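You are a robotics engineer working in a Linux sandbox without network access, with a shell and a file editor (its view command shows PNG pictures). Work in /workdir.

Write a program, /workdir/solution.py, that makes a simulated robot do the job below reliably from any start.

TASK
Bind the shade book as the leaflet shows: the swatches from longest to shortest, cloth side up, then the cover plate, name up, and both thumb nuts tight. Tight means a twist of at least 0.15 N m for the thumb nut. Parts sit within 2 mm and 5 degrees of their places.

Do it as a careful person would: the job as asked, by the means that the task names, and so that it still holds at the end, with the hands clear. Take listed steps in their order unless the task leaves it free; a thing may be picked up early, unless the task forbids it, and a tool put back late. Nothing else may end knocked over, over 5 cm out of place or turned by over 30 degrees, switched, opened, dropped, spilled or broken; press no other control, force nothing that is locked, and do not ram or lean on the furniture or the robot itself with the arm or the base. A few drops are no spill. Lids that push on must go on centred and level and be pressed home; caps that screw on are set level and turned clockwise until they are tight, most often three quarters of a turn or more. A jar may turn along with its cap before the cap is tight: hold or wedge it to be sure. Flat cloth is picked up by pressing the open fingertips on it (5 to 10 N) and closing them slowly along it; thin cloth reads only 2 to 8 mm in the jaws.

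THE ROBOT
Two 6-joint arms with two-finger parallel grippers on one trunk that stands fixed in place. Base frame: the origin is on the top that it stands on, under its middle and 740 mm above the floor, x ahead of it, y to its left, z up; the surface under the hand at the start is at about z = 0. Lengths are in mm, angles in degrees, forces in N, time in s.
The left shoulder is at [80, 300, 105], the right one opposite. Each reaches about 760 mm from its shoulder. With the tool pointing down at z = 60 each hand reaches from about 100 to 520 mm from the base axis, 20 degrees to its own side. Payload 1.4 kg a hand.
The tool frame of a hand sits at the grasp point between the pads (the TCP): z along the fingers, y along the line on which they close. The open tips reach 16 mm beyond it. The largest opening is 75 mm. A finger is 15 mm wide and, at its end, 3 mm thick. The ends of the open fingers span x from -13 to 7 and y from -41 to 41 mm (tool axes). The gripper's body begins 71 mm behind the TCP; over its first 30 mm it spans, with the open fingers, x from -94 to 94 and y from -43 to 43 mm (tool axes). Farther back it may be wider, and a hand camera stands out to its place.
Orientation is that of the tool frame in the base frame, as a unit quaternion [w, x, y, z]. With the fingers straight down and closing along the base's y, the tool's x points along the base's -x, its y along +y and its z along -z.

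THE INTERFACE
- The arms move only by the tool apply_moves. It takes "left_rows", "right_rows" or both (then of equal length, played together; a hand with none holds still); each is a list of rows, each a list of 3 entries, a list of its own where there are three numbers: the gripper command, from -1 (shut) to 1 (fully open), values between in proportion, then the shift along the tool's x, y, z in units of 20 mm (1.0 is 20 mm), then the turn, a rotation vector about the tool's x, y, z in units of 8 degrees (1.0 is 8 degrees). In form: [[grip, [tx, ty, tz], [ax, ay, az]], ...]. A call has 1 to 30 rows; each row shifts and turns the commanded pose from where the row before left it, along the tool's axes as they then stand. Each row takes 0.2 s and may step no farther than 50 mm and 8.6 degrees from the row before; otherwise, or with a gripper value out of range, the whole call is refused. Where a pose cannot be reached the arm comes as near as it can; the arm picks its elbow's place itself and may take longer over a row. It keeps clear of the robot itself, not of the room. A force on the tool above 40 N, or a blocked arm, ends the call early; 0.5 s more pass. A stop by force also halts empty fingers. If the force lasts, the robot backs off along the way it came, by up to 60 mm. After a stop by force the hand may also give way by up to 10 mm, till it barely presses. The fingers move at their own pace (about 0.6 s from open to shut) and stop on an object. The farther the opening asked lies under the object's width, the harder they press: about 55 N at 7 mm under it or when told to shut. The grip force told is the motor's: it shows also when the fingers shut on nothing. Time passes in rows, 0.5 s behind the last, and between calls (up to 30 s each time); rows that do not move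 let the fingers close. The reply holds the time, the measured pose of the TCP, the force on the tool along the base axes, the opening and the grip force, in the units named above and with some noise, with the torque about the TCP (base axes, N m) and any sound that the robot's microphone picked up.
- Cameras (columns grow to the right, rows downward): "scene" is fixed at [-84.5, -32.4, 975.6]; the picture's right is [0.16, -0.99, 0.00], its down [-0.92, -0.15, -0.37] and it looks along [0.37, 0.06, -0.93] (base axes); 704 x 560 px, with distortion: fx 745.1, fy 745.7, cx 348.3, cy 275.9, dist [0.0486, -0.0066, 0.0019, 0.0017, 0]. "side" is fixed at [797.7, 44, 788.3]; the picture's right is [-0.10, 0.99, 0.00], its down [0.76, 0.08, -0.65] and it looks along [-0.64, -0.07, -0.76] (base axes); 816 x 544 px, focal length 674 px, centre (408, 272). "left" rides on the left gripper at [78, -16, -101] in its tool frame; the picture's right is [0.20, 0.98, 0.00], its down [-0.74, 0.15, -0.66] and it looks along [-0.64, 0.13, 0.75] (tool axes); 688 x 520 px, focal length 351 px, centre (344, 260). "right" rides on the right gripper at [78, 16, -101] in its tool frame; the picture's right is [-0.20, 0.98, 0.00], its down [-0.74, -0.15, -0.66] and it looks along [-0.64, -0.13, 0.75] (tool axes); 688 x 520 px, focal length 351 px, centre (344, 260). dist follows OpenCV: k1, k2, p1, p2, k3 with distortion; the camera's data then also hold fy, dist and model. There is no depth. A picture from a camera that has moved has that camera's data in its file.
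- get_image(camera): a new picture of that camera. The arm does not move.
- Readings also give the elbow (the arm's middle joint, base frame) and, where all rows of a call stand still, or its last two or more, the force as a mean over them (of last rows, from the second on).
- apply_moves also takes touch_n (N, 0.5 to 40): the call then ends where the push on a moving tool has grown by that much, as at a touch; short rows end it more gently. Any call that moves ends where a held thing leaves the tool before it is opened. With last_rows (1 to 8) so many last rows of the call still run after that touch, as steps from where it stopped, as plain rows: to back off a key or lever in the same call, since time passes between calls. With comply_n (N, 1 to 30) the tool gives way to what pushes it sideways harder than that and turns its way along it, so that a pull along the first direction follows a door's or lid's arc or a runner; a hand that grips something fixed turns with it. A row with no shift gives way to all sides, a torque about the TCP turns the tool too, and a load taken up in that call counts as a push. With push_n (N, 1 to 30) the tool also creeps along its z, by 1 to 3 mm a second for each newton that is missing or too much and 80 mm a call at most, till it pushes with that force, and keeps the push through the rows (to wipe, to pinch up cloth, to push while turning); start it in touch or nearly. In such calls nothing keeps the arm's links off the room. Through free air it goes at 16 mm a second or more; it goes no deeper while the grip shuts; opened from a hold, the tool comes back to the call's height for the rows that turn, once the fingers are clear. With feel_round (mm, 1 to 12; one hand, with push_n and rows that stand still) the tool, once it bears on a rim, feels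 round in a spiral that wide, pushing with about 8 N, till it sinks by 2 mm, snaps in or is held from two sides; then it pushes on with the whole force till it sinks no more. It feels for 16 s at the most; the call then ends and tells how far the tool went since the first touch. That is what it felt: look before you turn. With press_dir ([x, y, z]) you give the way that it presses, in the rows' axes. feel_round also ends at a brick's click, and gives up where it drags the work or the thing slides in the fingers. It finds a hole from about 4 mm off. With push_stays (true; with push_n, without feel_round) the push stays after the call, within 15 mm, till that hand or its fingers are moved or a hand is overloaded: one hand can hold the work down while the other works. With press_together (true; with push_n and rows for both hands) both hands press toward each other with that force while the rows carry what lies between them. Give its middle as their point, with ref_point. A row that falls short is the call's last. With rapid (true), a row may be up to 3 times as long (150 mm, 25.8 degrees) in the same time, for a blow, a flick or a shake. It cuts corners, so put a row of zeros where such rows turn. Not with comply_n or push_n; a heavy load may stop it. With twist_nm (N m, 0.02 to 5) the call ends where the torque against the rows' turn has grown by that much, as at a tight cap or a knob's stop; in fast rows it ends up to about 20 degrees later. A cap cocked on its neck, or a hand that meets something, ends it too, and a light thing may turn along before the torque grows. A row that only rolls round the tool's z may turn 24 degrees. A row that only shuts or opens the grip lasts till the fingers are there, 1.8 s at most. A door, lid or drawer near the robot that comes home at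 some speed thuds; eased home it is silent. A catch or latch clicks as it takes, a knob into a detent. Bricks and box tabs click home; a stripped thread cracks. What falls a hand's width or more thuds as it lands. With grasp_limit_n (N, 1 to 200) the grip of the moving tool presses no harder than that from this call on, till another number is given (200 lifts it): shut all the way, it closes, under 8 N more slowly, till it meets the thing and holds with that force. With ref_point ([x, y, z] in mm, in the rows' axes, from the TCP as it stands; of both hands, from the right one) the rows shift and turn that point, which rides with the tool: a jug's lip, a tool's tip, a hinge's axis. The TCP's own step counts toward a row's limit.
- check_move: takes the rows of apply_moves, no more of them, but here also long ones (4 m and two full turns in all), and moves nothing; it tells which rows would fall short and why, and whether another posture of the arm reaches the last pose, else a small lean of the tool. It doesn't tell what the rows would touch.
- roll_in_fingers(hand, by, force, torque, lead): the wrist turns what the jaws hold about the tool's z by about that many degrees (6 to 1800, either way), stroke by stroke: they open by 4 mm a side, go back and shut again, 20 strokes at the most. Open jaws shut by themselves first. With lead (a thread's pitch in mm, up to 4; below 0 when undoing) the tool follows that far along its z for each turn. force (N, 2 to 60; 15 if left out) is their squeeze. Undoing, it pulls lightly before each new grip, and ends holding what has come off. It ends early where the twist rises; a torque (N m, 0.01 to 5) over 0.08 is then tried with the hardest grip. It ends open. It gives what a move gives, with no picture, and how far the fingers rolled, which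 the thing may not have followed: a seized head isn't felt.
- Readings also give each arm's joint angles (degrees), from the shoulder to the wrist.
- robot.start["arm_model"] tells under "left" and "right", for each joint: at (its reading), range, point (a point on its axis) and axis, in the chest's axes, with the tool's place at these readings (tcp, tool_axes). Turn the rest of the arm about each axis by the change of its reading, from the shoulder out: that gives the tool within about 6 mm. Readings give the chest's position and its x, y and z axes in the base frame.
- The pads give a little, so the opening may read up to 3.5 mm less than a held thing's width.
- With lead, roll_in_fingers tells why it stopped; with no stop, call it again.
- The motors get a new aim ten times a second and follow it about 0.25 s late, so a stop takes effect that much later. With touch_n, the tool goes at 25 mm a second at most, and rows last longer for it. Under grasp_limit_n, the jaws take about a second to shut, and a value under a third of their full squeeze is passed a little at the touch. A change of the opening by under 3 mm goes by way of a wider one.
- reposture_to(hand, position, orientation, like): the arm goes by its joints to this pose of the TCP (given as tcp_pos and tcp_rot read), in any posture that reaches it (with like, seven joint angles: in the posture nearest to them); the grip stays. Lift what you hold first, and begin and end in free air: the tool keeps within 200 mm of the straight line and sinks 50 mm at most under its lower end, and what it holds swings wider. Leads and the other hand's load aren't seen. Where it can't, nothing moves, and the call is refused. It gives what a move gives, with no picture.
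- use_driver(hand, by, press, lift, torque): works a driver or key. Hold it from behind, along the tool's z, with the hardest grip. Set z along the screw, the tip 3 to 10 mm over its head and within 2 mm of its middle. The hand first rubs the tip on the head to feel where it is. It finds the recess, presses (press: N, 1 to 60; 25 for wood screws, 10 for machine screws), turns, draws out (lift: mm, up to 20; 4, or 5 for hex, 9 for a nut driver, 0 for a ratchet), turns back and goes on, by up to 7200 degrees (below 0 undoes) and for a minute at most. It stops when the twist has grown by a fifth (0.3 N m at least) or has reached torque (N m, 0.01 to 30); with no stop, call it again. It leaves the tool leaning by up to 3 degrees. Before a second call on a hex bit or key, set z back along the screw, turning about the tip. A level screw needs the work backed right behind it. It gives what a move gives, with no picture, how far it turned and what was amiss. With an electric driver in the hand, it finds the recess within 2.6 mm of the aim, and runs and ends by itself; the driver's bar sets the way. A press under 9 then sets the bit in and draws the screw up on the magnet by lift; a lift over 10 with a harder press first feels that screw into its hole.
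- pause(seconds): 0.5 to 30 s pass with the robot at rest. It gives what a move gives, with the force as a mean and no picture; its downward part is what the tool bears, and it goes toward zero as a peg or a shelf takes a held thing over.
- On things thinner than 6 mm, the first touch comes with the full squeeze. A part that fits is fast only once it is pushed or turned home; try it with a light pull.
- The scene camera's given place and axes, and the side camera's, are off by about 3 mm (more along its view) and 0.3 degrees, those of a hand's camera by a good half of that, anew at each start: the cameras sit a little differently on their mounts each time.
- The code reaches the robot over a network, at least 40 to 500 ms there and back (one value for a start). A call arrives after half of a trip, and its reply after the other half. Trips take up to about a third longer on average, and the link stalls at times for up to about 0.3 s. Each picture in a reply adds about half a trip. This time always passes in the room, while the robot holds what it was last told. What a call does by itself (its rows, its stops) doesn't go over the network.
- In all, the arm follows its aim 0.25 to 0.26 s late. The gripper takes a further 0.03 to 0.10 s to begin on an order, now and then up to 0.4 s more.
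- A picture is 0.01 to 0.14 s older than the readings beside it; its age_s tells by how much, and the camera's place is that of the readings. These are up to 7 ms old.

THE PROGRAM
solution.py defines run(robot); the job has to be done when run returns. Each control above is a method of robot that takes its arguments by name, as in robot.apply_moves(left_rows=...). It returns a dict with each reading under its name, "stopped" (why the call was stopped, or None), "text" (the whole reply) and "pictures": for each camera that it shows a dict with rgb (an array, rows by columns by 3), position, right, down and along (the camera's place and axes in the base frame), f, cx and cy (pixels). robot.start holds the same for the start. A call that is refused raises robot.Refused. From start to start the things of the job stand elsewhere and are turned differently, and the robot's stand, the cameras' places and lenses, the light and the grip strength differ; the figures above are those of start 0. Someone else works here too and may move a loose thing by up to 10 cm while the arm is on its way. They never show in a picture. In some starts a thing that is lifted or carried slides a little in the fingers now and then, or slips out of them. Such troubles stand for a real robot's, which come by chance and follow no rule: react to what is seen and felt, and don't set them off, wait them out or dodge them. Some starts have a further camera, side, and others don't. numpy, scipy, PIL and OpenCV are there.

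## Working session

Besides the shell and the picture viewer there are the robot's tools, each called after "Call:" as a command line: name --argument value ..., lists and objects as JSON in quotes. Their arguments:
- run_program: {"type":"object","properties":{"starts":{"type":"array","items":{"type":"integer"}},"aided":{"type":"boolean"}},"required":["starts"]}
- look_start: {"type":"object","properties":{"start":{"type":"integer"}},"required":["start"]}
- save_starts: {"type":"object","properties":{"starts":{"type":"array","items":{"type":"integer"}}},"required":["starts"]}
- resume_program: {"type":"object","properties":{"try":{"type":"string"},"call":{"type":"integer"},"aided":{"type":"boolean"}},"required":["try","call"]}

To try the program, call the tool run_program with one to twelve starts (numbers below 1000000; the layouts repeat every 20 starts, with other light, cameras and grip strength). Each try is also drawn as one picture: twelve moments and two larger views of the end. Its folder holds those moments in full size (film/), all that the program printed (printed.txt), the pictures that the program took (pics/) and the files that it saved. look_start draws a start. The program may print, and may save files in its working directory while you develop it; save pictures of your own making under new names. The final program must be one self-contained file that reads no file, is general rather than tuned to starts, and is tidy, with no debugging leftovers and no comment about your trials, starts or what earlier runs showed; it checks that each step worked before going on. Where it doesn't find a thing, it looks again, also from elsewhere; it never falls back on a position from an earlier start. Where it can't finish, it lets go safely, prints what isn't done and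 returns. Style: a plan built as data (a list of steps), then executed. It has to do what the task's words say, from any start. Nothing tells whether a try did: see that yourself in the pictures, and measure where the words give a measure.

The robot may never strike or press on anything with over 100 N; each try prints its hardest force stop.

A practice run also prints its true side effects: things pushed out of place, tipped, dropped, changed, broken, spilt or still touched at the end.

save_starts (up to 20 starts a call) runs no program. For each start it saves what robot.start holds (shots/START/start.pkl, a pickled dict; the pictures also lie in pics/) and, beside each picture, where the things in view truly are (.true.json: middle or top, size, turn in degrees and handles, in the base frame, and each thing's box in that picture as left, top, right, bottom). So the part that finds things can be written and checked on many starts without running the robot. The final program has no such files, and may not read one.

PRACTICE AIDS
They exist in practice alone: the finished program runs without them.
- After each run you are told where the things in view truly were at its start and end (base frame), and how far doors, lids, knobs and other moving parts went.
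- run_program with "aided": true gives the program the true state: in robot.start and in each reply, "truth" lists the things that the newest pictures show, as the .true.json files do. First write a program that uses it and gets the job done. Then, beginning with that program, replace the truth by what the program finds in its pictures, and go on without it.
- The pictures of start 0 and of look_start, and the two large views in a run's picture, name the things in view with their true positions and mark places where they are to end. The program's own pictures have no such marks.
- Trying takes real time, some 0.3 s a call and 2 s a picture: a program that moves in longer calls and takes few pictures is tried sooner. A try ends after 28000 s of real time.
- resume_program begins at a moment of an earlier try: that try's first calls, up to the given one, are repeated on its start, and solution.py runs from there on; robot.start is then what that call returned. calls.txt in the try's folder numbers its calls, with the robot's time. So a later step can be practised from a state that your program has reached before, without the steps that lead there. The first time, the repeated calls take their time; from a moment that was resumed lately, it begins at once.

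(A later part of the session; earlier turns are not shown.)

```bash
cd /workdir/src; cat p6_nuts.py p7_plan.py
```

```text
# ---------------------------------------------------------------- the nuts

TIGHT = 0.25  # N m beyond the arm's friction, which leaves a margin over the 0.15 that are asked for
JAMMED = 0.7  # N m at which a stroke is broken off
TWIST_PER_DEGREE = 0.0024  # how fast the twist grows once a nut bears on the cover
STROKE = 120.0
NUT_OPENING = 42.0
LEANS = (-44.0, 48.0)  # how far the hand can lean either way with its fingertips on the board
PINCHES = np.array([(x, 0, z) for x in np.arange(-9.5, 7, 2) for z in np.arange(8.5, 17, 2)])


def pinching(point, heading, lean):
    R = hand_axes(heading, lean)
    return pose(R, point - R @ NUT_PINCH)


def bite(pinches, axis):
    """How far within the pads' outline a nut's rim lies, at each of these places between them."""
    x, _, z = (pinches + np.array([-4.5, -2, 0, 2, 4.5])[:, None, None] * axis).T
    return np.sort(np.min([FINGER_END - z, 5.5 - x, 0.77 * (x + 6.3 + 0.82 * (FINGER_END - z))], 0))[:, -2]


class NutWork:
    """Takes a nut from wherever it lies, stands it upright if need be, and screws it on a post."""

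    def __init__(self, scene):
        self.scene = scene

    def tip(self, post):
        return carry(self.scene.back.T, [POSTS[post], 0, POST_HEIGHT])

    def loose(self):
        return [body for body in self.scene.known if isinstance(body, Nut) and body not in self.scene.mounted.values()]

    def rays(self, view):
        """The rays to those brass patches that may be loose nuts, with the places that they point at and their sizes."""
        scene, found = self.scene, []
        yellow = scene.plates['yellow']
        strip = carry(yellow.T, list(itertools.product((yellow.tail - 3, yellow.tail + 25), (-31, 31), (-3, 1))))
        for ray, area in brass_blobs(view, strip):
            points = on_ray(view.eye, ray, np.arange(66.0, 8, -1)[:, None])
            point = points[(room(points - UP * NUT_BOTTOM, [scene.fixtures, scene.board, scene.back, *scene.stack]) < 0.5).argmax()]
            size = area * (np.linalg.norm(point - view.eye) / view.f[0]) ** 2
            if (90 < size < 1400 and TABLE[0] < point[0] < TABLE[1] and TABLE[2] < point[1] < TABLE[3]
                    and not hidden(point[None], view.eye, [scene.leaflet])[0]
                    and all(np.linalg.norm(np.cross(self.tip(post) - view.eye, ray)) > (17 if post in scene.mounted else 8 * (size < 250))
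                            for post in POSTS)):
                found.append((ray, point, size))
        return found

    def made_out(self, view, nut):
        """Fits the nut in a close picture; tells whether it is there."""
        before = nut.T
        for ray, _, _ in sorted(self.rays(view), key=lambda r: np.linalg.norm(r[1] - before[:3, 3]))[:2]:
            share = fit_nut(view, nut, ray, [body for body in self.scene.others(nut) if not isinstance(body, Nut)])
            note('nut', share, nut.T[:3, 3], tilt_of(nut.T), bearing_of(nut.T[:3, 2]))
            if share > 0.55:
                for twin in self.loose():
                    if twin is not nut and np.linalg.norm((twin.T - nut.T)[:3, 3]) < 14:
                        self.scene.forget(twin)
                return True
        nut.T = before
        return False

    def find(self):
        """Gives a loose nut that has been made out from close by."""
        scene = self.scene
        for view in scene.searching():
            for nut in self.loose():
                scene.forget(nut)
            for _, point, size in sorted(self.rays(view), key=lambda f: abs(f[2] - 480))[:3]:
                note('nut spot', point, size)
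                scene.known.append(Nut())
                scene.known[-1].T = level(*point)
            for nut in self.loose():
                if any(self.made_out(close, nut) for close in itertools.islice(scene.close_views(nut.T[:3, 3], 70), 2)):
                    return nut
                scene.forget(nut)
        raise Trouble('no loose nut is in sight')

    def see(self, arm, nut):
        if not self.made_out(self.scene.look(arm), nut) and not any(
                self.made_out(close, nut) for close in itertools.islice(self.scene.close_views(nut.T[:3, 3], 70), 1)):
            self.scene.forget(nut)
            raise Trouble('the nut is not where it was')

    def sweeps(self, post):
        """For each arm and lean that can turn a nut on this post: the headings at which a stroke starts and ends."""
        point, found = self.tip(post) + UP * 14, {}
        for arm in self.scene.arms:
            bearing = bearing_of(point[:2] - arm.chain.foot)
            for lean in (15, 20, 25, 30):
                ends = []
                for sign in (1, -1):
                    q, end = None, 0
                    for turn in range(0, int(STROKE / 2) + 11, 10):
                        q = arm.solve(pinching(point, bearing + sign * turn, lean), q)
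                        if q is None or q[2] < np.radians(45):
                            break
                        end = min(turn, STROKE / 2)
                    ends.append(bearing + sign * end)
                if ends[0] - ends[1] >= 0.8 * STROKE:
                    found[arm, lean] = ends
        if not found:
            raise Trouble(f'no hand reaches the {post} post')
        note('sweeps', post, [(a.side, l, round(e[0] - e[1])) for (a, l), e in found.items()])
        return found

    def attitudes(self, nut, sweeps):
        """The hands' attitudes that put the pads on the nut's rim, with their costs: regrips cost the most."""
        point, axis, tilt = nut.T[:3, 3], nut.T[:3, 2], tilt_of(nut.T)
        for arm in self.scene.arms:
            bearing, distance = bearing_of(point[:2] - arm.chain.foot), np.linalg.norm(point[:2] - arm.chain.foot)
            for heading in bearing_of(axis) * (tilt % 175 > 5) + np.arange(0, 360, 15) if distance < 600 else ():
                turn = abs((heading - bearing + 180) % 360 - 180)
                for bank, lean in itertools.product((0, -12, 12, -24, 24), (-40, -32, -22, -10, 5, 15, 20, 25, 30, 38, 45)):
                    R = rot(UP * np.radians(heading)) @ rot([np.radians(bank), 0, 0]) @ hand_axes(0, lean)
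                    skew, upright = abs(90 - angle(R[:, 1], axis)), lean_for(inv(pose(R)) @ nut.T)
                    left = abs(upright - np.clip(upright, *LEANS))
                    regrips = 0 if tilt < 12 and (arm, lean) in sweeps else 1 + (left > 26) + (left > 101)
                    if skew < 26 and turn < 140:
                        yield (100 * regrips + 1.5 * (left - 45 * (regrips - 1)) * (0 < regrips < 3) + 1.5 * skew + 0.5 * abs(bank)
                               + 0.1 * turn + 0.3 * abs(lean - 10) + 0.3 * max(0.0, distance - 430), arm, R)

    def hover(self, arm, nut, tool, opening):
        """The pose from which the hand comes down to the nut most freely, or None."""
        options = []
        for slant in (0, 15, -15, 30, -30, 45, -45, 60, -60):
            way = rot(tool[:3, 1] * np.radians(slant)) @ -tool[:3, 2]
            if way[2] > 0.65:
                free = self.scene.hand_room(tool, opening + 2, nut, np.outer((6, 12, 20), way)).min()
                options.append((min(free, 6) - 0.01 * abs(slant), pose(t=32 * way) @ tool))
        options = [T for free, T in sorted(options, key=lambda o: -o[0]) if free > 0]
        return next((T for need in (SELF_ROOM, 5) for T in options if arm.suits(T, opening, need)), None)

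    def pinches(self, arm, nut, R):
        """For each opening, the best pose in the attitude R that has the nut between the pads, with its cost."""
        tool = pose(R, nut.T[:3, 3] - R @ NUT_PINCH)
        depth = bite(PINCHES, R.T @ nut.T[:3, 2])
        shifts, depth = (NUT_PINCH - PINCHES[depth > 1.5]) @ R.T, depth[depth > 1.5]
        cost = 6 * np.maximum(0, 5.5 - depth) + np.linalg.norm(shifts, axis=1) + 40 * sum(
            np.linalg.norm(rotvec(R @ missed.T)) < 0.4 for missed in nut.misses)
        q = arm.chain.solve(tool)
        for opening in (NUT_OPENING, 35.0) if q is not None else ():
            own = arm.self_room(q, opening, shifts)
            if own.max() > -4:
                free, aside = self.scene.hand_room(tool, opening + 2, nut, np.vstack([shifts, shifts + 3 * UP])).reshape(2, -1)
                total = np.where((own > -4) & (free > 0), cost + 2 * (NUT_OPENING - opening) + 5 * np.maximum(0, 2 - free)
                                 + 5 * np.maximum(0, 5 - aside) + 10 * np.maximum(0, SELF_ROOM - own), np.inf)
                if total.min() < np.inf:
                    yield total.min(), pose(t=shifts[total.argmin()]) @ tool, opening

    def grasp(self, nut, sweeps):
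        """The best way to take the nut: the arm, the tool's pose, the pose to come from, and the opening."""
        queue = sorted((cost, i, 0.0, arm, R) for i, (cost, arm, R) in enumerate(self.attitudes(nut, sweeps)))
        while queue:
            cost, i, opening, arm, tool = heapq.heappop(queue)
            if not opening:
                for more, T, opening in self.pinches(arm, nut, tool):
                    heapq.heappush(queue, (cost + more, i, opening, arm, T))
            elif arm.suits(tool, opening, -6):
                arm.opening, hover = opening, self.hover(arm, nut, tool, opening)
                with contextlib.suppress(Trouble):
                    if hover is not None and arm.reaches(arm.way_to(hover, TRAVEL_HEIGHT) + [arm.joints_for(tool)]):
                        note('grasp', cost, arm.side, tool[:3, 3], 'lean', lean_for(inv(tool)), 'heading', heading_of(tool), 'bank', 90 - angle(tool[:3, 1], UP), 'pinch', carry(inv(tool), nut.T[:3, 3]), opening, 'own', arm.self_room(arm.joints_for(tool)), 'free', self.scene.hand_room(tool, opening + 2, nut), 'hover', (inv(tool) @ hover)[:3, 3])
                        return arm, tool, hover, opening
        raise Trouble('no hand can get at the nut')

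    def pick(self, nut, sweeps):
        scene = self.scene
        for _ in range(5):
            arm, tool, hover, opening = self.grasp(nut, sweeps)
            planned, step = nut.T, motion(arm.tool(), hover, hover[:3, 3])
            scene.clear_for(arm)
            arm.opening = opening
            arm.travel(hover, TRAVEL_HEIGHT * (np.linalg.norm(step * [1, 1, 0, 90, 90, 90]) > 30))
            hover = arm.tool()
            self.see(arm, nut)
            if (angle(planned[:3, 2], nut.T[:3, 2]) < 12 and np.linalg.norm((nut.T - planned)[:3, 3]) < 5
                    and np.linalg.norm((arm.tool() - hover)[:3, 3]) < 15):
                break
        else:
            raise Trouble('the nut cannot be made out for sure')
        tool[:3, 3] += (nut.T - planned)[:3, 3]
        arm.descend(tool)
        hold = inv(arm.tool()) @ nut.T
        note('closing', hold[:3, 3] - carry(inv(tool), nut.T[:3, 3]))
        if bite(hold[None, :3, 3], hold[:3, 2])[0] > 0.5:
            arm.set_opening(0)
        if arm.opening or not arm.spans(nut):
            nut.misses.append(tool[:3, :3])
            arm.opening = opening
            arm.glide(hover, 12)
            self.see(arm, nut)
            return None
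        arm.load, arm.hold = nut, pose(hand_axes(0, lean_for(hold)).T, hold[:3, 3] * [1, 0, 1])
        arm.glide(raised(arm.tool(), 14), 7)
        scene.look(arm)
        return arm

    def berth(self, arm):
        """The tool's pose that sets the held nut down on the board as upright as can be, where it can be taken again."""
        scene, nut, upright = self.scene, arm.load, lean_for(arm.hold)
        spots = carry(scene.board.T, [(x, y, 0) for x in range(-120, 121, 20) for y in range(-280, 281, 20)])
        ring = np.array([(r * np.cos(a), r * np.sin(a), 6) for a in np.arange(16) * np.pi / 8 for r in (17, 34)])
        spots = sorted((p for p in spots if room(p + ring, scene.others(nut)).min() > 4),
                       key=lambda p: max(np.linalg.norm(p[:2] - a.chain.foot) for a in scene.arms)
                       + abs(np.linalg.norm(p[:2] - arm.chain.foot) - 280) + 0.3 * abs(p[0] - scene.board.T[0, 3]))
        for lean, spot, turn in itertools.product(np.clip(upright, *LEANS) * np.array([1, 0.92, 0.8, 0.5]), spots, (0, -45, 45, -85, 85)):
            heading = bearing_of(spot[:2] - arm.chain.foot) + turn
            tool = pose(hand_axes(heading, lean))
            tool[:3, 3] = spot + UP * Nut.rest(tilt_of(tool @ arm.hold)) - (tool @ arm.hold)[:3, 3]
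            poses = [tool] + [pinching(spot + UP * NUT_RADIUS, heading, -35 * np.sign(lean))] * int(abs(upright - lean) > 45)
            if (all(scene.hand_room(raised(T, 3), NUT_OPENING + 2, nut) > 0 for T in poses)
                    and all(arm.suits(raised(T, dz), NUT_OPENING, SELF_ROOM) for T in poses for dz in (0, 25))):
                return tool
        raise Trouble('there is no free spot for the nut')

    def put_back(self, arm):
        scene, nut, tool = self.scene, arm.load, self.berth(arm)
        arm.travel(raised(tool, 22), TRAVEL_HEIGHT)
        scene.look(arm)
        tool[2, 3] += BOARD_TOP + Nut.rest(tilt_of(tool @ arm.hold)) - (tool @ arm.hold)[2, 3]
        arm.descend(raised(tool, -1))
        note('set down', arm.held()[:3, 3], tilt_of(arm.held()))
        nut.T, nut.misses = arm.held(), []
        arm.let_go(32)
        self.see(arm, nut)

    def fetch(self, nut, sweeps):
        """Gives the arm that ends holding the nut upright, in a way that suits the post."""
        for _ in range(8):
            arm = self.pick(nut, sweeps)
            if arm:
                if (any(arm is a and abs(lean - lean_for(arm.hold)) < 6 for a, lean in sweeps)
                        and bite(arm.hold[None, :3, 3], arm.hold[:3, 2])[0] > 3):
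                    return arm
                self.put_back(arm)
        raise Trouble('the nut does not come to stand upright')

    def start(self, arm, post):
        """Sets the held nut on the post and gives it its first turn."""
        tip = self.tip(post)
        heading = bearing_of(tip[:2] - arm.chain.foot)
        arm.hold = pose(hand_axes(0, lean_for(arm.hold)).T, arm.hold[:3, 3])
        self.scene.thread(arm, level(*tip + UP * (NUT_BOTTOM - 1), heading), 0, 1.5)
        self.scene.mounted[post], arm.load = arm.load, None
        arm.swivel(tip + UP * 1, arm.hold[:3, 3], lean_for(arm.hold), heading_of(arm.tool()), heading - 45, 0)
        note('started', arm.held()[:3, 3] - tip)
        arm.let_go(28)

    def height(self, arm, post):
        """Looks how far the nut on the post stands over the cover; None where the picture does not tell."""
        scene, nut, view = self.scene, self.scene.mounted[post], self.scene.look(arm)
        scene.refit_book(view)
        seat, trials = carry(scene.stack[-1].T, [POSTS[post], 0, NUT_BOTTOM]), []
        for dz in (0, 4.5, 10):
            nut.T = level(*seat + UP * dz)
            share = Fit(view, scene.known, [nut], {nut: spread((0.6, 0.6, 3, 1, 1, 1))}, (8, 5, 3, 2)).share()
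            trials.append((share, nut.T))
        share, T = max(trials, key=lambda t: t[0])
        note('on post', share, T[:3, 3] - seat, tilt_of(T))
        nut.T = level(*seat + UP * 2)
        return T[2, 3] - seat[2] if share > 0.45 else None

    def tighten(self, post, sweeps):
        """Turns the nut down, stroke by stroke, until the wrist feels it tight."""
        scene, nut = self.scene, self.scene.mounted[post]
        (arm, lean), (start, end) = max(sweeps.items(), key=lambda s: s[1][0] - s[1][1] - s[0][1]
                                        - 0.05 * np.linalg.norm(self.tip(post)[:2] - s[0][0].chain.foot) + 10 * (not s[0][0].parked))
        scene.clear_for(arm)
        arm.opening = NUT_OPENING
        arm.travel(raised(pinching(self.tip(post), start, lean), 30), TRAVEL_HEIGHT)
        self.height(arm, post)
        point, bias = self.tip(post) + UP * 2, np.zeros(3)
        arm.descend(pinching(point, start, lean))
        for _ in range(32):
            before, turn = nut.twist, np.clip((TIGHT + 0.05 - nut.twist) / TWIST_PER_DEGREE, 20, start - end)
            try:
                arm.swivel(point + bias * [0.5, 0.5, 1], NUT_PINCH, lean, start, start - turn, 0, twist_nm=JAMMED)
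                nut.twist = arm.torque[2] - np.median(nut.torques)
                nut.torques.append(arm.torque[2])
            except Stopped as stop:
                if 'torque' not in str(stop):
                    raise
                nut.twist = JAMMED
            if not arm.spans(nut):
                scene.forget(nut)
                raise Trouble(f'the fingers find no nut on the {post} post')
            nut.turned += start - heading_of(arm.tool())
            note('stroke', nut.turned, nut.twist, arm.torque, arm.gap, carry(arm.tool(), NUT_PINCH) - point, bias, np.degrees(arm.command - arm.joints))
            if nut.twist > TIGHT and before > TIGHT / 2:
                arm.let_go(30)
                height = self.height(arm, post)
                if nut.turned < 1700 and (height is None or height > 2):
                    raise Trouble(f'the {post} nut is stuck above the cover')
                return
            arm.swivel(point + bias, NUT_PINCH, lean, heading_of(arm.tool()), start, NUT_OPENING)
            bias -= 0.5 * np.clip(carry(arm.tool(), NUT_PINCH) - point, -4, 4)
        raise Trouble(f'the {post} nut does not get tight')

    def fasten(self, post):
        scene, sweeps = self.scene, self.sweeps(post)
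        while post not in scene.mounted:
            nut = self.find()
            under = [p for p in POSTS if p not in scene.mounted and np.linalg.norm((nut.T[:3, 3] - self.tip(p))[:2]) < 9]
            if under and tilt_of(nut.T) < 15:
                scene.mounted[under[0]] = nut
            else:
                self.start(self.fetch(nut, sweeps), post)
        self.tighten(post, sweeps)


# ---------------------------------------------------------------- the plan

PLAN = [('survey',), *(('bind', name) for name in LENGTH), *(('fasten', post) for post in POSTS)]
ATTEMPTS = 8


class Job:
    def __init__(self, robot):
        self.scene = Scene(robot)
        self.plates, self.nuts = PlateWork(self.scene), NutWork(self.scene)
        self.actions = {'survey': self.scene.survey, 'bind': self.plates.bind, 'fasten': self.nuts.fasten}
        self.mishaps = (Trouble, robot.Refused, np.linalg.LinAlgError)

    def attempt(self, action, *what):
        """Tells whether the step got done; after each mishap it starts afresh."""
        for _ in range(ATTEMPTS):
            try:
                self.actions[action](*what)
                return True
            except self.mishaps as mishap:
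                print(action, *what, '-', mishap)
                note('TROUBLE', action, what, mishap)
                self.stand_clear()
        return False

    def stand_clear(self):
        """Puts down what the hands hold and takes them out of the way."""
        for arm in self.scene.arms:
            for step in (self.put_back, self.put_back, self.let_go, Arm.park):
                try:
                    if not arm.parked:
                        step(arm)
                except self.mishaps as mishap:
                    print('clearing the', arm.side, 'hand -', mishap)
                    note('TROUBLE clearing', mishap)

    def put_back(self, arm):
        if arm.load and arm.spans(arm.load):
            (self.nuts if isinstance(arm.load, Nut) else self.plates).put_back(arm)

    def let_go(self, arm):
        load, arm.load = arm.load, None
        if load:
            self.scene.forget(load)
            if arm.spans(load):
                here = arm.tool() @ arm.hold
                arm.glide(raised(arm.tool(), floor_under(here[:3, 3], self.scene.known) + 12 - here[2, 3]), 6)
        if arm.opening < arm.gap - 5:
            arm.let_go(20)


def run(robot):
    job = Job(robot)
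    for i, step in enumerate(PLAN):
        if not job.attempt(*step):
            print('Not done:', '; '.join(' '.join(step) for step in PLAN[i:]))
            break
        checkpoint(job, step)
    else:
        print('The book is bound and both nuts are tight.')
    job.stand_clear()
```

```bash
cd /workdir/src; cat p2_vision.py
```

```text
# ---------------------------------------------------------------- seeing

# Each surface's log(R/G), log(B/G) and log brightness, and how far these spread.
COLOURS = {
    'blue': ((-0.10, 0.31, 4.28), (0.10, 0.11, 0.35)), 'red': ((0.66, 0.10, 4.45), (0.14, 0.10, 0.35)),
    'green': ((-0.19, -0.31, 5.05), (0.09, 0.11, 0.35)), 'black': ((0.01, 0.0, 4.25), (0.07, 0.07, 0.35)),
    'yellow': ((0.24, -0.78, 4.85), (0.09, 0.17, 0.35)), 'pink': ((0.39, 0.11, 5.05), (0.11, 0.08, 0.35)),
    'teal': ((-0.63, 0.02, 4.60), (0.16, 0.09, 0.35)), 'white': ((0.04, -0.05, 5.42), (0.06, 0.07, 0.22)),
    'back': ((0.44, -0.27, 4.50), (0.13, 0.12, 0.40)), 'wood': ((0.16, -0.34, 5.00), (0.07, 0.12, 0.45)),
    'table': ((0.10, -0.11, 4.80), (0.06, 0.07, 0.40)), 'brass': ((0.30, -1.00, 4.55), (0.16, 0.22, 0.70)),
    'riser': ((0.31, -0.45, 4.90), (0.09, 0.13, 0.35)), 'bore': ((0.50, -0.80, 3.50), (0.25, 0.45, 0.45)),
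    'finger': ((0.04, -0.02, 4.10), (0.09, 0.08, 0.40)), 'gleam': ((0.02, -0.45, 5.45), (0.05, 0.30, 0.15))}
CLASS = {None: -1, **{name: i for i, name in enumerate(COLOURS)}}
MEAN, SPREAD = (np.array([c[i] for c in COLOURS.values()], np.float32) for i in (0, 1))


def feature(rgb):
    f = np.log(rgb.astype(np.float32) + 12)
    return np.stack([f[..., 0] - f[..., 1], f[..., 2] - f[..., 1], f.mean(-1)], -1)


def likeness(features, k):
    """How well colours fit a surface's; what may gleam may as well show as plain brass."""
    like = 1 / (1 + ((((features - MEAN[k]) / SPREAD[k]) ** 2).sum(-1) / 6) ** 2)
    if np.any(k == CLASS['gleam']):
        return np.maximum(like, likeness(features, CLASS['brass']) * (k == CLASS['gleam']))
    return like


class View:
    """A picture with its camera; `free` marks the pixels that the robot itself does not cover."""

    def __init__(self, picture):
        self.rgb = np.asarray(picture['rgb']).astype(np.float32)
        axes = np.array([picture['right'], picture['down'], picture['along']], float).T
        self.T = pose(Rotation.from_matrix(axes).as_matrix(), picture['position'])
        self.f = np.array([picture['f'], picture.get('fy', picture['f'])], float)
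        self.c = np.array([picture['cx'], picture['cy']], float) - 0.5
        self.dist = np.array(picture.get('dist', np.zeros(5)), float)
        self.free = np.ones(self.rgb.shape[:2], np.uint8)
        self.pivot = self.eye

    @property
    def eye(self):
        return self.T[:3, 3].copy()

    def pixels(self, Y):
        z = np.maximum(Y[..., 2], 1.0)
        x, y = Y[..., 0] / z, Y[..., 1] / z
        if self.dist.any():
            k1, k2, p1, p2, k3 = self.dist
            r = np.minimum(x * x + y * y, 2)
            g = 1 + r * (k1 + r * (k2 + r * k3))
            x, y = x * g + 2 * p1 * x * y + p2 * (r + 2 * x * x), y * g + p1 * (r + 2 * y * y) + 2 * p2 * x * y
        return np.clip(np.stack([x, y], -1) * self.f + self.c, -2e4, 2e4)

    def project(self, X):
        return self.pixels(carry(inv(self.T), X))

    def ray(self, u):
        K = np.array([[self.f[0], 0, self.c[0]], [0, self.f[1], self.c[1]], [0, 0, 1]])
        return self.T[:3, :3] @ unit([*cv2.undistortPoints(np.array([[u]], float), K, self.dist)[0, 0], 1])

    def shows(self, X):
        Y = carry(inv(self.T), X)
        u, (h, w) = self.pixels(Y), self.free.shape
        within = (Y[..., 2] > 25) & (u > 3).all(-1) & (u < [w - 4, h - 4]).all(-1)
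        return within & (self.free[np.clip(u[..., 1], 0, h - 1).astype(int), np.clip(u[..., 0], 0, w - 1).astype(int)] > 0)

    def sample(self, u):
        u = u.astype(np.float32)
        return cv2.remap(self.rgb, u[..., 0], u[..., 1], cv2.INTER_LINEAR, borderMode=cv2.BORDER_REPLICATE)

    def cover(self, X):
        cv2.fillConvexPoly(self.free, cv2.convexHull(np.round(self.project(X)).astype(np.int32)), 0)

    def cover_gripper(self, tool, gap):
        finger = np.array([(8, -1.2, 16.5), (8, 4.2, 16.5), (-7, -1.2, 17), (-7, 4.2, 17), (-62, -1.2, -52),
                           (8, 8, -8), (8, 36, -52), (8, -1.2, -62), (8, 36, -62), (-62, 30, -62)])
        for side in (-1, 1):
            self.cover(carry(tool, (finger + [0, gap / 2, 0]) * [1, side, 1]))
        self.free[int(self.project(carry(tool, [6, 0, -56]))[1]):] = 0


# An edge point is a row: place, direction, way to the inside, inside colour, outside colour, and whether
# it counts only as an outline (where the face below it is turned away from the camera).
def line(a, b, inward, inside, around=None, step=4.0, outline=False):
    a, b = np.array(a, float), np.array(b, float)
    length = np.linalg.norm(b - a)
    n = max(2, int((length - 2) / step))
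    return [[*(a + unit(b - a) * (1 + (i + 0.5) * (length - 2) / n)), *unit(b - a), *inward,
             CLASS[inside], CLASS[around], outline] for i in range(n)]


def hole(x, z, radius, around, within=None):
    return [[x + radius * c, radius * s, z, -s, c, 0, c, s, 0, CLASS[around], CLASS[within], 0]
            for c, s in ((np.cos(a), np.sin(a)) for a in np.arange(12) * np.pi / 6)]


def rectangle(x0, x1, y0, y1, z, colour, step, outline=False):
    corners = [(x0, y0, z), (x1, y0, z), (x1, y1, z), (x0, y1, z)]
    return [row for a, b in zip(corners, corners[1:] + corners[:1])
            for row in line(a, b, np.cross(UP, unit(np.subtract(b, a))), colour, None, step, outline)]


def patch(x0, x1, y0, y1, z, colour, step=8.0):
    xs, ys = (np.linspace(a, b, 2 * max(1, round((b - a) / step)) + 1)[1::2] for a, b in ((x0, x1), (y0, y1)))
    return [[x, y, z, CLASS[colour]] for x in xs for y in ys]


class Body:
    """A rigid thing: its edge points, coloured surface points, enclosing boxes and pose."""

    def __init__(self, name, edges, patches=(), boxes=()):
        self.name, self.T, self.landmark = name, np.eye(4), True
        self.edges = np.array(edges, float).reshape(-1, 12)
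        self.patches = np.array(patches, float).reshape(-1, 4)
        self.boxes = np.array(boxes, float).reshape(-1, 6)

    @property
    def pivot(self):
        return self.T[:3, 3].copy()

    def edges_from(self, eye):
        E = self.edges
        return E[(E[:, 11] == 0) | (((eye - E[:, :3]) * E[:, 6:9]).sum(1) > 0)]


class Plate(Body):
    width = 2 * HALF_WIDTH

    def __init__(self, name):
        self.thickness, self.tail, self.middle = THICKNESS[name], HEAD - LENGTH[name], HEAD - LENGTH[name] / 2
        w = HALF_WIDTH
        bands = [(self.tail, HEAD, 'white')] if name == 'cover' else [
            (self.tail, -34, name), (-34, -20, 'white'), (-20, 20, name), (20, HEAD, 'white')]
        edges, patches = [], []
        for i, (a, b, colour) in enumerate(bands):
            patches += patch(a, b, -w, w, 0, colour)
            for side in (-1, 1):
                edges += line((a, side * w, 0), (b, side * w, 0), (0, -side, 0), colour, outline=colour == 'white')
            edges += line((a, -w, 0), (a, w, 0), (1, 0, 0), colour, bands[i - 1][2] if i else None, outline=name == 'cover')
        edges += line((HEAD, -w, 0), (HEAD, w, 0), (-1, 0, 0), 'white', outline=True)
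        for x in (-HOLE_X, HOLE_X):
            edges += hole(x, 0, HOLE_RADIUS, 'white')
        super().__init__(name, edges, patches, [[self.tail, -w, -self.thickness, HEAD, w, 0]])

    def underside(self):
        return carry(self.T, [(x, y, -self.thickness) for x in np.linspace(self.tail, HEAD, 33) for y in np.linspace(-27, 27, 7)])

    def tipped(self, T, roll, pitch):
        """The pose T turned about the plate's middle."""
        return T @ moved(np.eye(4), np.radians([0, 0, 0, roll, pitch, 0]), np.array([self.middle, 0, 0]))


class Back(Body):
    def __init__(self):
        super().__init__('back', [], patch(-209, 51, -35, 35, 0, 'back'), [[-209, -35, -BACK_THICKNESS, 51, 35, 0]])


class Posts(Body):
    """The bright threaded ends of both posts, in the back's frame."""

    def __init__(self):
        super().__init__('posts', [], [], [[x - 2.5, -2.5, 0, x + 2.5, 2.5, POST_HEIGHT] for x in (-HOLE_X, HOLE_X)])

    def edges_from(self, eye):
        rows = []
        for x in (-HOLE_X, HOLE_X):
            centre = np.array([x, 0, POST_HEIGHT - 2.5])
            sight = unit(centre - eye)
            across = unit(np.cross(sight, UP))
            for side in (-1, 1):
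                for dz in np.arange(-7.5, -2, 0.75):
                    rows.append([*(centre + dz * UP + side * 2.43 * across), *UP, *(-side * across), CLASS['brass'], -1, 0])
            for a in np.linspace(-0.7, 0.7, 9):
                out = np.cross(across, sight) * np.cos(a) + across * np.sin(a)
                rows.append([*(centre + 2.9 * out), *np.cross(out, sight), *-out, CLASS['brass'], -1, 0])
        return np.array(rows)


class Board(Body):
    def __init__(self):
        edges = rectangle(-159.8, 159.8, -329.8, 329.8, 0, 'wood', 6)
        boxes = [[-160, -330, -BOARD_TOP, 160, 330, 0], [-120, -44, 0, 110, 44, 7], [-144, -20, 0, 134, 20, 7]]
        for name, (x, y) in RISERS.items():
            for middle in (x - LENGTH[name] / 2 + 18.6, x + LENGTH[name] / 2 - 13.3):
                edges += rectangle(middle - 5, middle + 5, y - 16, y + 16, RISER_HEIGHT, 'riser', 2.6)
                boxes.append([middle - 5, y - 16, 0, middle + 5, y + 16, RISER_HEIGHT])
        around = [(-200, -165, -330, 330), (-160, 160, -380, -335), (-160, 160, 335, 380)]
        super().__init__('board', edges, patch(-160, 160, -330, 330, 0, 'wood', 12)
                         + [p for area in around for p in patch(*area, -BOARD_TOP, 'table', 12)], boxes)

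    def cradle(self):
        return self.T @ pose(t=(CRADLE, 0, BACK_THICKNESS))

    def risers(self, plate):
        x, y = RISERS[plate.name]
        return self.T @ pose(t=(x + LENGTH[plate.name] / 2 - HEAD, y, RISER_HEIGHT + plate.thickness))


class Nut(Body):
    PARTS = ((NUT_RADIUS, -NUT_TOP, NUT_TOP), (COLLAR_RADIUS, -NUT_BOTTOM, -NUT_TOP))
    width = 2 * NUT_RADIUS

    def __init__(self):
        super().__init__('nut', [], [], [[-11.5, -11.5, -NUT_TOP, 11.5, 11.5, NUT_TOP]])
        self.landmark, self.misses = False, []
        self.turned, self.twist, self.torques = 0.0, 0.0, [0.08]

    @staticmethod
    def rest(tilt):
        """How high the middle of the head lies over the floor at this tilt."""
        c, s = np.cos(np.radians(tilt)), abs(np.sin(np.radians(tilt)))
        return max(r * s - z * c for r, *ends in Nut.PARTS for z in ends)

    def edges_from(self, eye):
        """The outline as seen from the eye, and the bore."""
        rows = []
        for (r, z0, z1), (other, low, high) in zip(self.PARTS, self.PARTS[::-1]):
            a = np.linspace(0, 2 * np.pi, int(3 * r), endpoint=False)
            out = np.stack([np.cos(a), np.sin(a), 0 * a], 1)
            points = [np.c_[r * out + z * UP, np.cross(UP, out)][(out @ eye > r) != (sign * (eye[2] - z) > 0)]
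                      for z, sign in ((z0, -1), (z1, 1))]
            if np.hypot(*eye[:2]) > 3 * r:
                for a in np.arctan2(eye[1], eye[0]) + np.array([-1, 1]) * np.arccos(r / np.hypot(*eye[:2])):
                    points.append([[r * np.cos(a), r * np.sin(a), z, 0, 0, 1] for z in np.arange(z0 + 1, z1, 2)])
            E = np.vstack(points)
            sight = E[:, None, :3] + np.linspace(-25, 25, 41)[:, None] * unit(eye)
            E = E[~((np.hypot(sight[..., 0], sight[..., 1]) < other + 0.5)
                    & (np.abs(sight[..., 2] - (low + high) / 2) < (high - low) / 2 + 0.3)).any(1)]
            rows.append(np.c_[E, (UP * (z0 + z1) / 2 - E[:, :3]) / r, np.tile([CLASS['gleam'], -1, 0], (len(E), 1))])
        if abs(unit(eye)[2]) > 0.4:
            rows.append(hole(0, NUT_TOP if eye[2] > 0 else -NUT_BOTTOM, BORE_RADIUS, 'gleam', 'bore'))
        return np.vstack(rows)


class Fingertips(Body):
    """The outlines of both fingertips, in the tool's frame."""

    def __init__(self, gap):
        edges = []
        for s in (-1, 1):
            y = s * gap / 2
            for a, b, inward in (((5.5, y + s * 2.7, 14.7), (5.9, y + s * 6.4, -7.3), (0, -s, 0)),
                                 ((5.5, y, 14.7), (-6.3, y, 14.8), (0, s, 0)),
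                                 ((-6.3, y, 14.8), (-26.3, y, -10.2), (0, s, 0)),
                                 ((5.5, y, 14.7), (5.5, y + s * 2.7, 14.7), (-0.7, 0, -0.7))):
                edges += line(a, b, inward, 'finger', step=2)
        super().__init__('fingertips', edges)


def hidden(X, eye, bodies, own=None, margin=0.0):
    """Which of the points lie behind another body."""
    out, grow = np.zeros(len(X), bool), np.array([margin, margin, 0])
    for body in bodies:
        if body is not own and len(body.boxes):
            start = carry(inv(body.T), X)[:, None]
            ray = carry(inv(body.T), eye) - start
            ray[np.abs(ray) < 1e-6] = 1e-6
            a, b = (body.boxes[:, :3] - grow - start) / ray, (body.boxes[:, 3:] + grow - start) / ray
            out |= (np.maximum(np.minimum(a, b).max(2), 4e-3) < np.minimum(np.maximum(a, b).min(2), 1)).any(1)
    return out


def room(X, bodies):
    """Each point's distance from the nearest of the bodies; below zero inside one."""
    out = np.full(len(X), np.inf)
    for body in bodies:
        if len(body.boxes):
            Y, boxes = carry(inv(body.T), X).T.copy()[:, None], body.boxes.T[..., None].copy()
            out = np.minimum(out, outside(np.maximum(boxes[:3] - Y, Y - boxes[3:]).T).min(1))
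    return out


def floor_under(point, bodies):
    """The height of the highest surface at a point of the table."""
    z = np.arange(60.0, 0, -0.5)
    inside = room(np.c_[np.tile(point[:2], (len(z), 1)), z], bodies) < 0.01
    return z[inside.argmax()] if inside.any() else 0.0


def visible_edges(view, body, bodies):
    E = body.edges_from(carry(inv(body.T), view.eye))
    E = E[view.shows(carry(body.T, E[:, :3]))]
    return E[~hidden(carry(body.T, E[:, :3]), view.eye, bodies, body, 1.5)]


def find_edges(view, body, E, reach):
    """Searches across each edge point for the edge in the picture; gives its place, its normal and a weight."""
    u, ahead, inner = (view.project(carry(body.T, E[:, :3] + d)) for d in (0, E[:, 3:6], E[:, 6:9]))
    along = (ahead - u) / (np.linalg.norm(ahead - u, axis=1)[:, None] + 1e-9)
    normal = along[:, ::-1] * [-1, 1]
    normal *= -np.sign(((inner - u) * normal).sum(1))[:, None]
    s = np.arange(-reach - 3, reach + 3.01, 0.5)
    probe = u[:, None] + s[None, :, None] * normal[:, None]
    profile = sum(view.sample(probe + k * along[:, None]) for k in (-1, 0, 1)) / 3
    features, inside, around = feature(profile), E[:, 9:10].astype(int), E[:, 10:11].astype(int)
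    slope, s = np.linalg.norm(profile[:, 7:-5] - profile[:, 5:-7], axis=2), s[6:-6]
    beyond = features[:, 11:-1]
    match = likeness(features[:, 1:-11], inside) * np.where(
        around < 0, 1 - 0.7 * likeness(beyond, inside), likeness(beyond, around))
    match[:, 1:-1] *= (slope[:, 1:-1] >= slope[:, :-2]) & (slope[:, 1:-1] > slope[:, 2:])
    match[:, [0, -1]] = 0
    k = np.clip((np.sqrt(slope) * match * (1 - 0.4 * (s / reach) ** 2)).argmax(1), 1, len(s) - 2)
    i = np.arange(len(E))
    a, b, c = slope[i, k - 1], slope[i, k], slope[i, k + 1]
    offset = s[k] + 0.25 * np.clip((a - c) / np.minimum(a - 2 * b + c, -1e-3), -1, 1)
    return u + offset[:, None] * normal, normal, np.clip((b - 5) / 20, 0, 1) * np.clip(match[i, k] * 2.5 - 0.25, 0, 1)


class Fit:
    """Moves what is loose until the edges of the used bodies lie on the picture's.

    `loose` maps the view, a body or a tuple of bodies that move as one to the covariance of its motion;
    `bodies` are those that may be in the way; each round searches as many pixels as `reaches` says.
    `step` is a motion to begin with, and afterwards the one found.
    """

    def __init__(self, view, bodies, used, loose, reaches, step=0.0):
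        groups = [key if isinstance(key, tuple) else (key,) for key in loose]
        starts, pivots = [[thing.T.copy() for thing in group] for group in groups], [group[0].pivot for group in groups]
        prior = block_diag(*(np.linalg.inv(covariance) for covariance in loose.values()))
        self.step, self.information, found = np.zeros(len(prior)), prior, []

        def misfit(X, U, N):
            return ((view.project(X) - U) * N).sum(1)

        def advance(step):
            self.step = self.step + step
            for i, group in enumerate(groups):
                for thing, start in zip(group, starts[i]):
                    thing.T = moved(start, self.step[6 * i:6 * i + 6], pivots[i])

        advance(step)
        for reach in reaches:
            found = [(b, E, *find_edges(view, b, E, reach)) for b in used for E in [visible_edges(view, b, bodies)] if len(E)]
            if not found:
                break
            rows, residuals = [], []
            for body, E, U, N, W in found:
                X = carry(body.T, E[:, :3])
                r = misfit(X, U, N)
                g = np.stack([(misfit(X + 0.05 * e, U, N) - r) / 0.05 for e in np.eye(3)], 1)
                rows.append(np.hstack([np.c_[g, np.cross(X - pivot, g)] * (-1 if view in group else body in group)
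                                       for group, pivot in zip(groups, pivots)]))
                residuals.append(r)
            J, r, W = np.vstack(rows), np.concatenate(residuals), np.concatenate([f[4] for f in found])
            step = np.zeros(len(prior))
            for scale in np.geomspace(reach / 2, max(0.5, reach / 8), 8):
                w = W / (1 + ((r + J @ step) / scale) ** 2) ** 2 / max(1, 1.5 * scale) ** 2
                self.information = J.T @ (J * w[:, None]) + prior
                step = -np.linalg.solve(self.information, J.T @ (w * r) + prior @ self.step)
            advance(step)
        self.sought = {body: len(E) for body, E, *_ in found}
        self.matched = {body: float((np.exp(-(misfit(carry(body.T, E[:, :3]), U, N) / 1.1) ** 4) * np.minimum(3 * W, 1)).sum())
                        for body, E, U, N, W in found}

    def total(self):
        return sum(self.matched.values())

    def share(self, body=None):
        """The part of the edge points in sight that lie on an edge of the picture."""
        if body is None:
            return self.total() / max(sum(self.sought.values()), 12)
        return self.matched.get(body, 0) / max(self.sought.get(body, 0), 12)


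def aim_by_colour(view, bodies, span=7.0):
    """Turns the camera to where the bodies' colours agree best with the picture."""
    k = 4
    features = feature(cv2.resize(view.rgb, None, fx=1 / k, fy=1 / k, interpolation=cv2.INTER_AREA))
    h, w = features.shape[:2]
    free = cv2.resize(view.free, (w, h), interpolation=cv2.INTER_NEAREST)
    maps = np.stack([np.pad((cv2.GaussianBlur(likeness(features, c), (0, 0), 0.8) - 0.35) * free, 1) for c in range(len(MEAN))])
    points = np.vstack([np.c_[X, b.patches[:, 3]][~hidden(X, view.eye, bodies, b)]
                        for b in bodies for X in [carry(b.T, b.patches[:, :3])]])
    Y = carry(inv(view.T), points[:, :3])
    near = (Y[:, 2] > 30) & (np.abs(view.pixels(Y) - view.c) < view.c + 60).all(1)
    Y, colour = Y[near], points[near, 3].astype(int)
    weight = np.clip((200 / Y[:, 2]) ** 2, 0.1, 2) * np.where(colour == CLASS['wood'], 0.7, 1)
    grid = np.radians(np.linspace(-span, span, 19)) * view.f[0] / k
    du, dv = (a.ravel() for a in np.meshgrid(grid, grid))
    best, change = -np.inf, None
    for rise in (0, -8, 8):
        for roll in np.radians(np.linspace(-span, span, 7) * 0.8):
            shift, R = rise * view.T[2, :3], rot(UP * roll)
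            u = view.pixels((Y - shift) @ R) / k + 1
            score = maps[colour, np.clip(u[:, 1] + dv[:, None], 0, h + 1).astype(int),
                         np.clip(u[:, 0] + du[:, None], 0, w + 1).astype(int)] @ weight
            i = score.argmax()
            if score[i] > best:
                best, change = score[i], pose(R @ rot(np.array([dv[i], -du[i], 0]) * k / view.f[0]), shift)
    view.T = view.T @ change


def ground_plan(view, area, z, cell, bodies=()):
    """The picture laid on the level plane z: the points, their colours, and which of them are in sight."""
    x, y = np.meshgrid(np.arange(area[0], area[1], cell), np.arange(area[2], area[3], cell), indexing='ij')
    X = np.stack([x, y, np.full(x.shape, float(z))], -1)
    seen = view.shows(X) & ~hidden(X.reshape(-1, 3), view.eye, bodies, margin=2.0).reshape(x.shape)
    return X, feature(view.sample(view.project(X))), seen


def candidates(view, body, area, z, yaws, bodies=(), count=3, cell=3.0):
    """The level poses, best first, at which a flat body's pattern of colours shows in the picture."""
    X, features, seen = ground_plan(view, area, z, cell, bodies)
    colours = body.patches[:, 3].astype(int)
    main = np.bincount(colours).argmax()
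    x0, y0, _, x1, y1, _ = body.boxes[0]
    rim = np.array(rectangle(x0 - 7, x1 + 7, y0 - 7, y1 + 7, 0, None, 8))[:, :2]
    middle = np.array([(x0 + x1) / 2, 0])
    maps = {c: cv2.GaussianBlur((likeness(features, c) - 0.4) * seen, (0, 0), 0.7) for c in set(colours)}
    half, found = int((x1 - x0) / 2 / cell) + 9, []
    for yaw in yaws:
        R = rot(UP * np.radians(yaw))[:2, :2]
        score = 0
        for c, plane in maps.items():
            kernel = np.zeros((2 * half + 1, 2 * half + 1), np.float32)
            for points, weight in ((body.patches[colours == c, :2], 1.0 if c == main else 2.0), (rim, -1.0 * (c == main))):
                cells = np.round((points - middle) @ R.T / cell).astype(int) + half
                np.add.at(kernel, (cells[:, 0], cells[:, 1]), weight)
            score = score + cv2.filter2D(plane, -1, kernel, borderType=cv2.BORDER_CONSTANT)
        for _ in range(2):
            i, j = np.unravel_index(score.argmax(), score.shape)
            found.append((score[i, j], X[i, j, :2], yaw))
            score[max(0, i - 12):i + 13, max(0, j - 12):j + 13] = -np.inf
    kept = []
    for score, centre, yaw in sorted(found, key=lambda f: -f[0]):
        if score > 0 and all(np.linalg.norm(centre - c) > 30 or abs((yaw - y + 180) % 360 - 180) > 30 for c, y in kept):
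            kept.append((centre, yaw))
    return [level(*centre, z, yaw) @ pose(t=(-middle[0], 0, 0)) for centre, yaw in kept[:count]]


def brass_blobs(view, ignored):
    """For each plump patch of brass colour outside the ignored points' hull: the ray through its middle, and its pixels."""
    f = feature(cv2.GaussianBlur(view.rgb, (0, 0), 0.7))
    mask = ((f[..., 1] < -0.72) & (f[..., 0] > 0) & (f[..., 0] < 0.65) & (view.free > 0)).astype(np.uint8)
    if (carry(inv(view.T), ignored)[:, 2] > 10).all():
        cv2.fillConvexPoly(mask, cv2.convexHull(np.round(view.project(ignored)).astype(np.int32)), 0)
    _, _, stats, middles = cv2.connectedComponentsWithStats(cv2.morphologyEx(mask, cv2.MORPH_OPEN, np.ones((3, 3), np.uint8)))
    return [(view.ray(u), area) for u, (*_, w, h, area) in zip(middles[1:], stats[1:]) if area > max(25, 0.12 * max(w, h) ** 2)]


def on_ray(eye, ray, z):
    return eye + ray * (z - eye[2]) / min(ray[2], -0.05)


def fit_nut(view, nut, ray, bodies):
    """Finds how the nut on this ray lies, among all the ways that it can; gives the share of its edges that fit.

    Where its top gleams, only its near wall shows as brass: so it is also sought a little behind the ray.
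    """
    floors = {floor_under(on_ray(view.eye, ray, z), bodies) for z in range(6, 66, 3)}
    postures = [(tilt, 0, behind) for tilt in (0, 180) for behind in (9, 0)] + [
        (tilt, turn, 0) for tilt in (25, 50, 72, 90, 125) for turn in range(0, 360, 30)]
    trials = []
    for tilt, turn, behind in postures:
        for floor in floors:
            middle = on_ray(view.eye, ray, floor + Nut.rest(tilt)) + behind * unit(ray * [1, 1, 0])
            if min(abs(floor_under(middle + d, bodies) - floor) for d in ([3, 3, 0], [-3, -3, 0])) < 1:
                nut.T = pose(rot(UP * np.radians(turn)) @ rot([0, np.radians(tilt), 0]), middle)
                turning = 0.5 if tilt in (0, 180) else 12
                for reaches in ((8, 5, 3), (2, 2)):
                    nut.T[2, 3] = floor + Nut.rest(tilt_of(nut.T))
                    fit = Fit(view, bodies, [nut], {nut: spread((4, 4, 0.7, turning, turning, 12))}, reaches)
                    share = min(fit.share(), fit.total() / 40)
                    if share < 0.4:
                        break
                trials.append((share + 0.05 * (tilt in (0, 180)), nut.T))
        if (tilt, behind) == (180, 0) and trials and max(t[0] for t in trials) > 0.95:
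            break
    share, nut.T = max(trials, key=lambda t: t[0], default=(0.0, nut.T))
    return share
```

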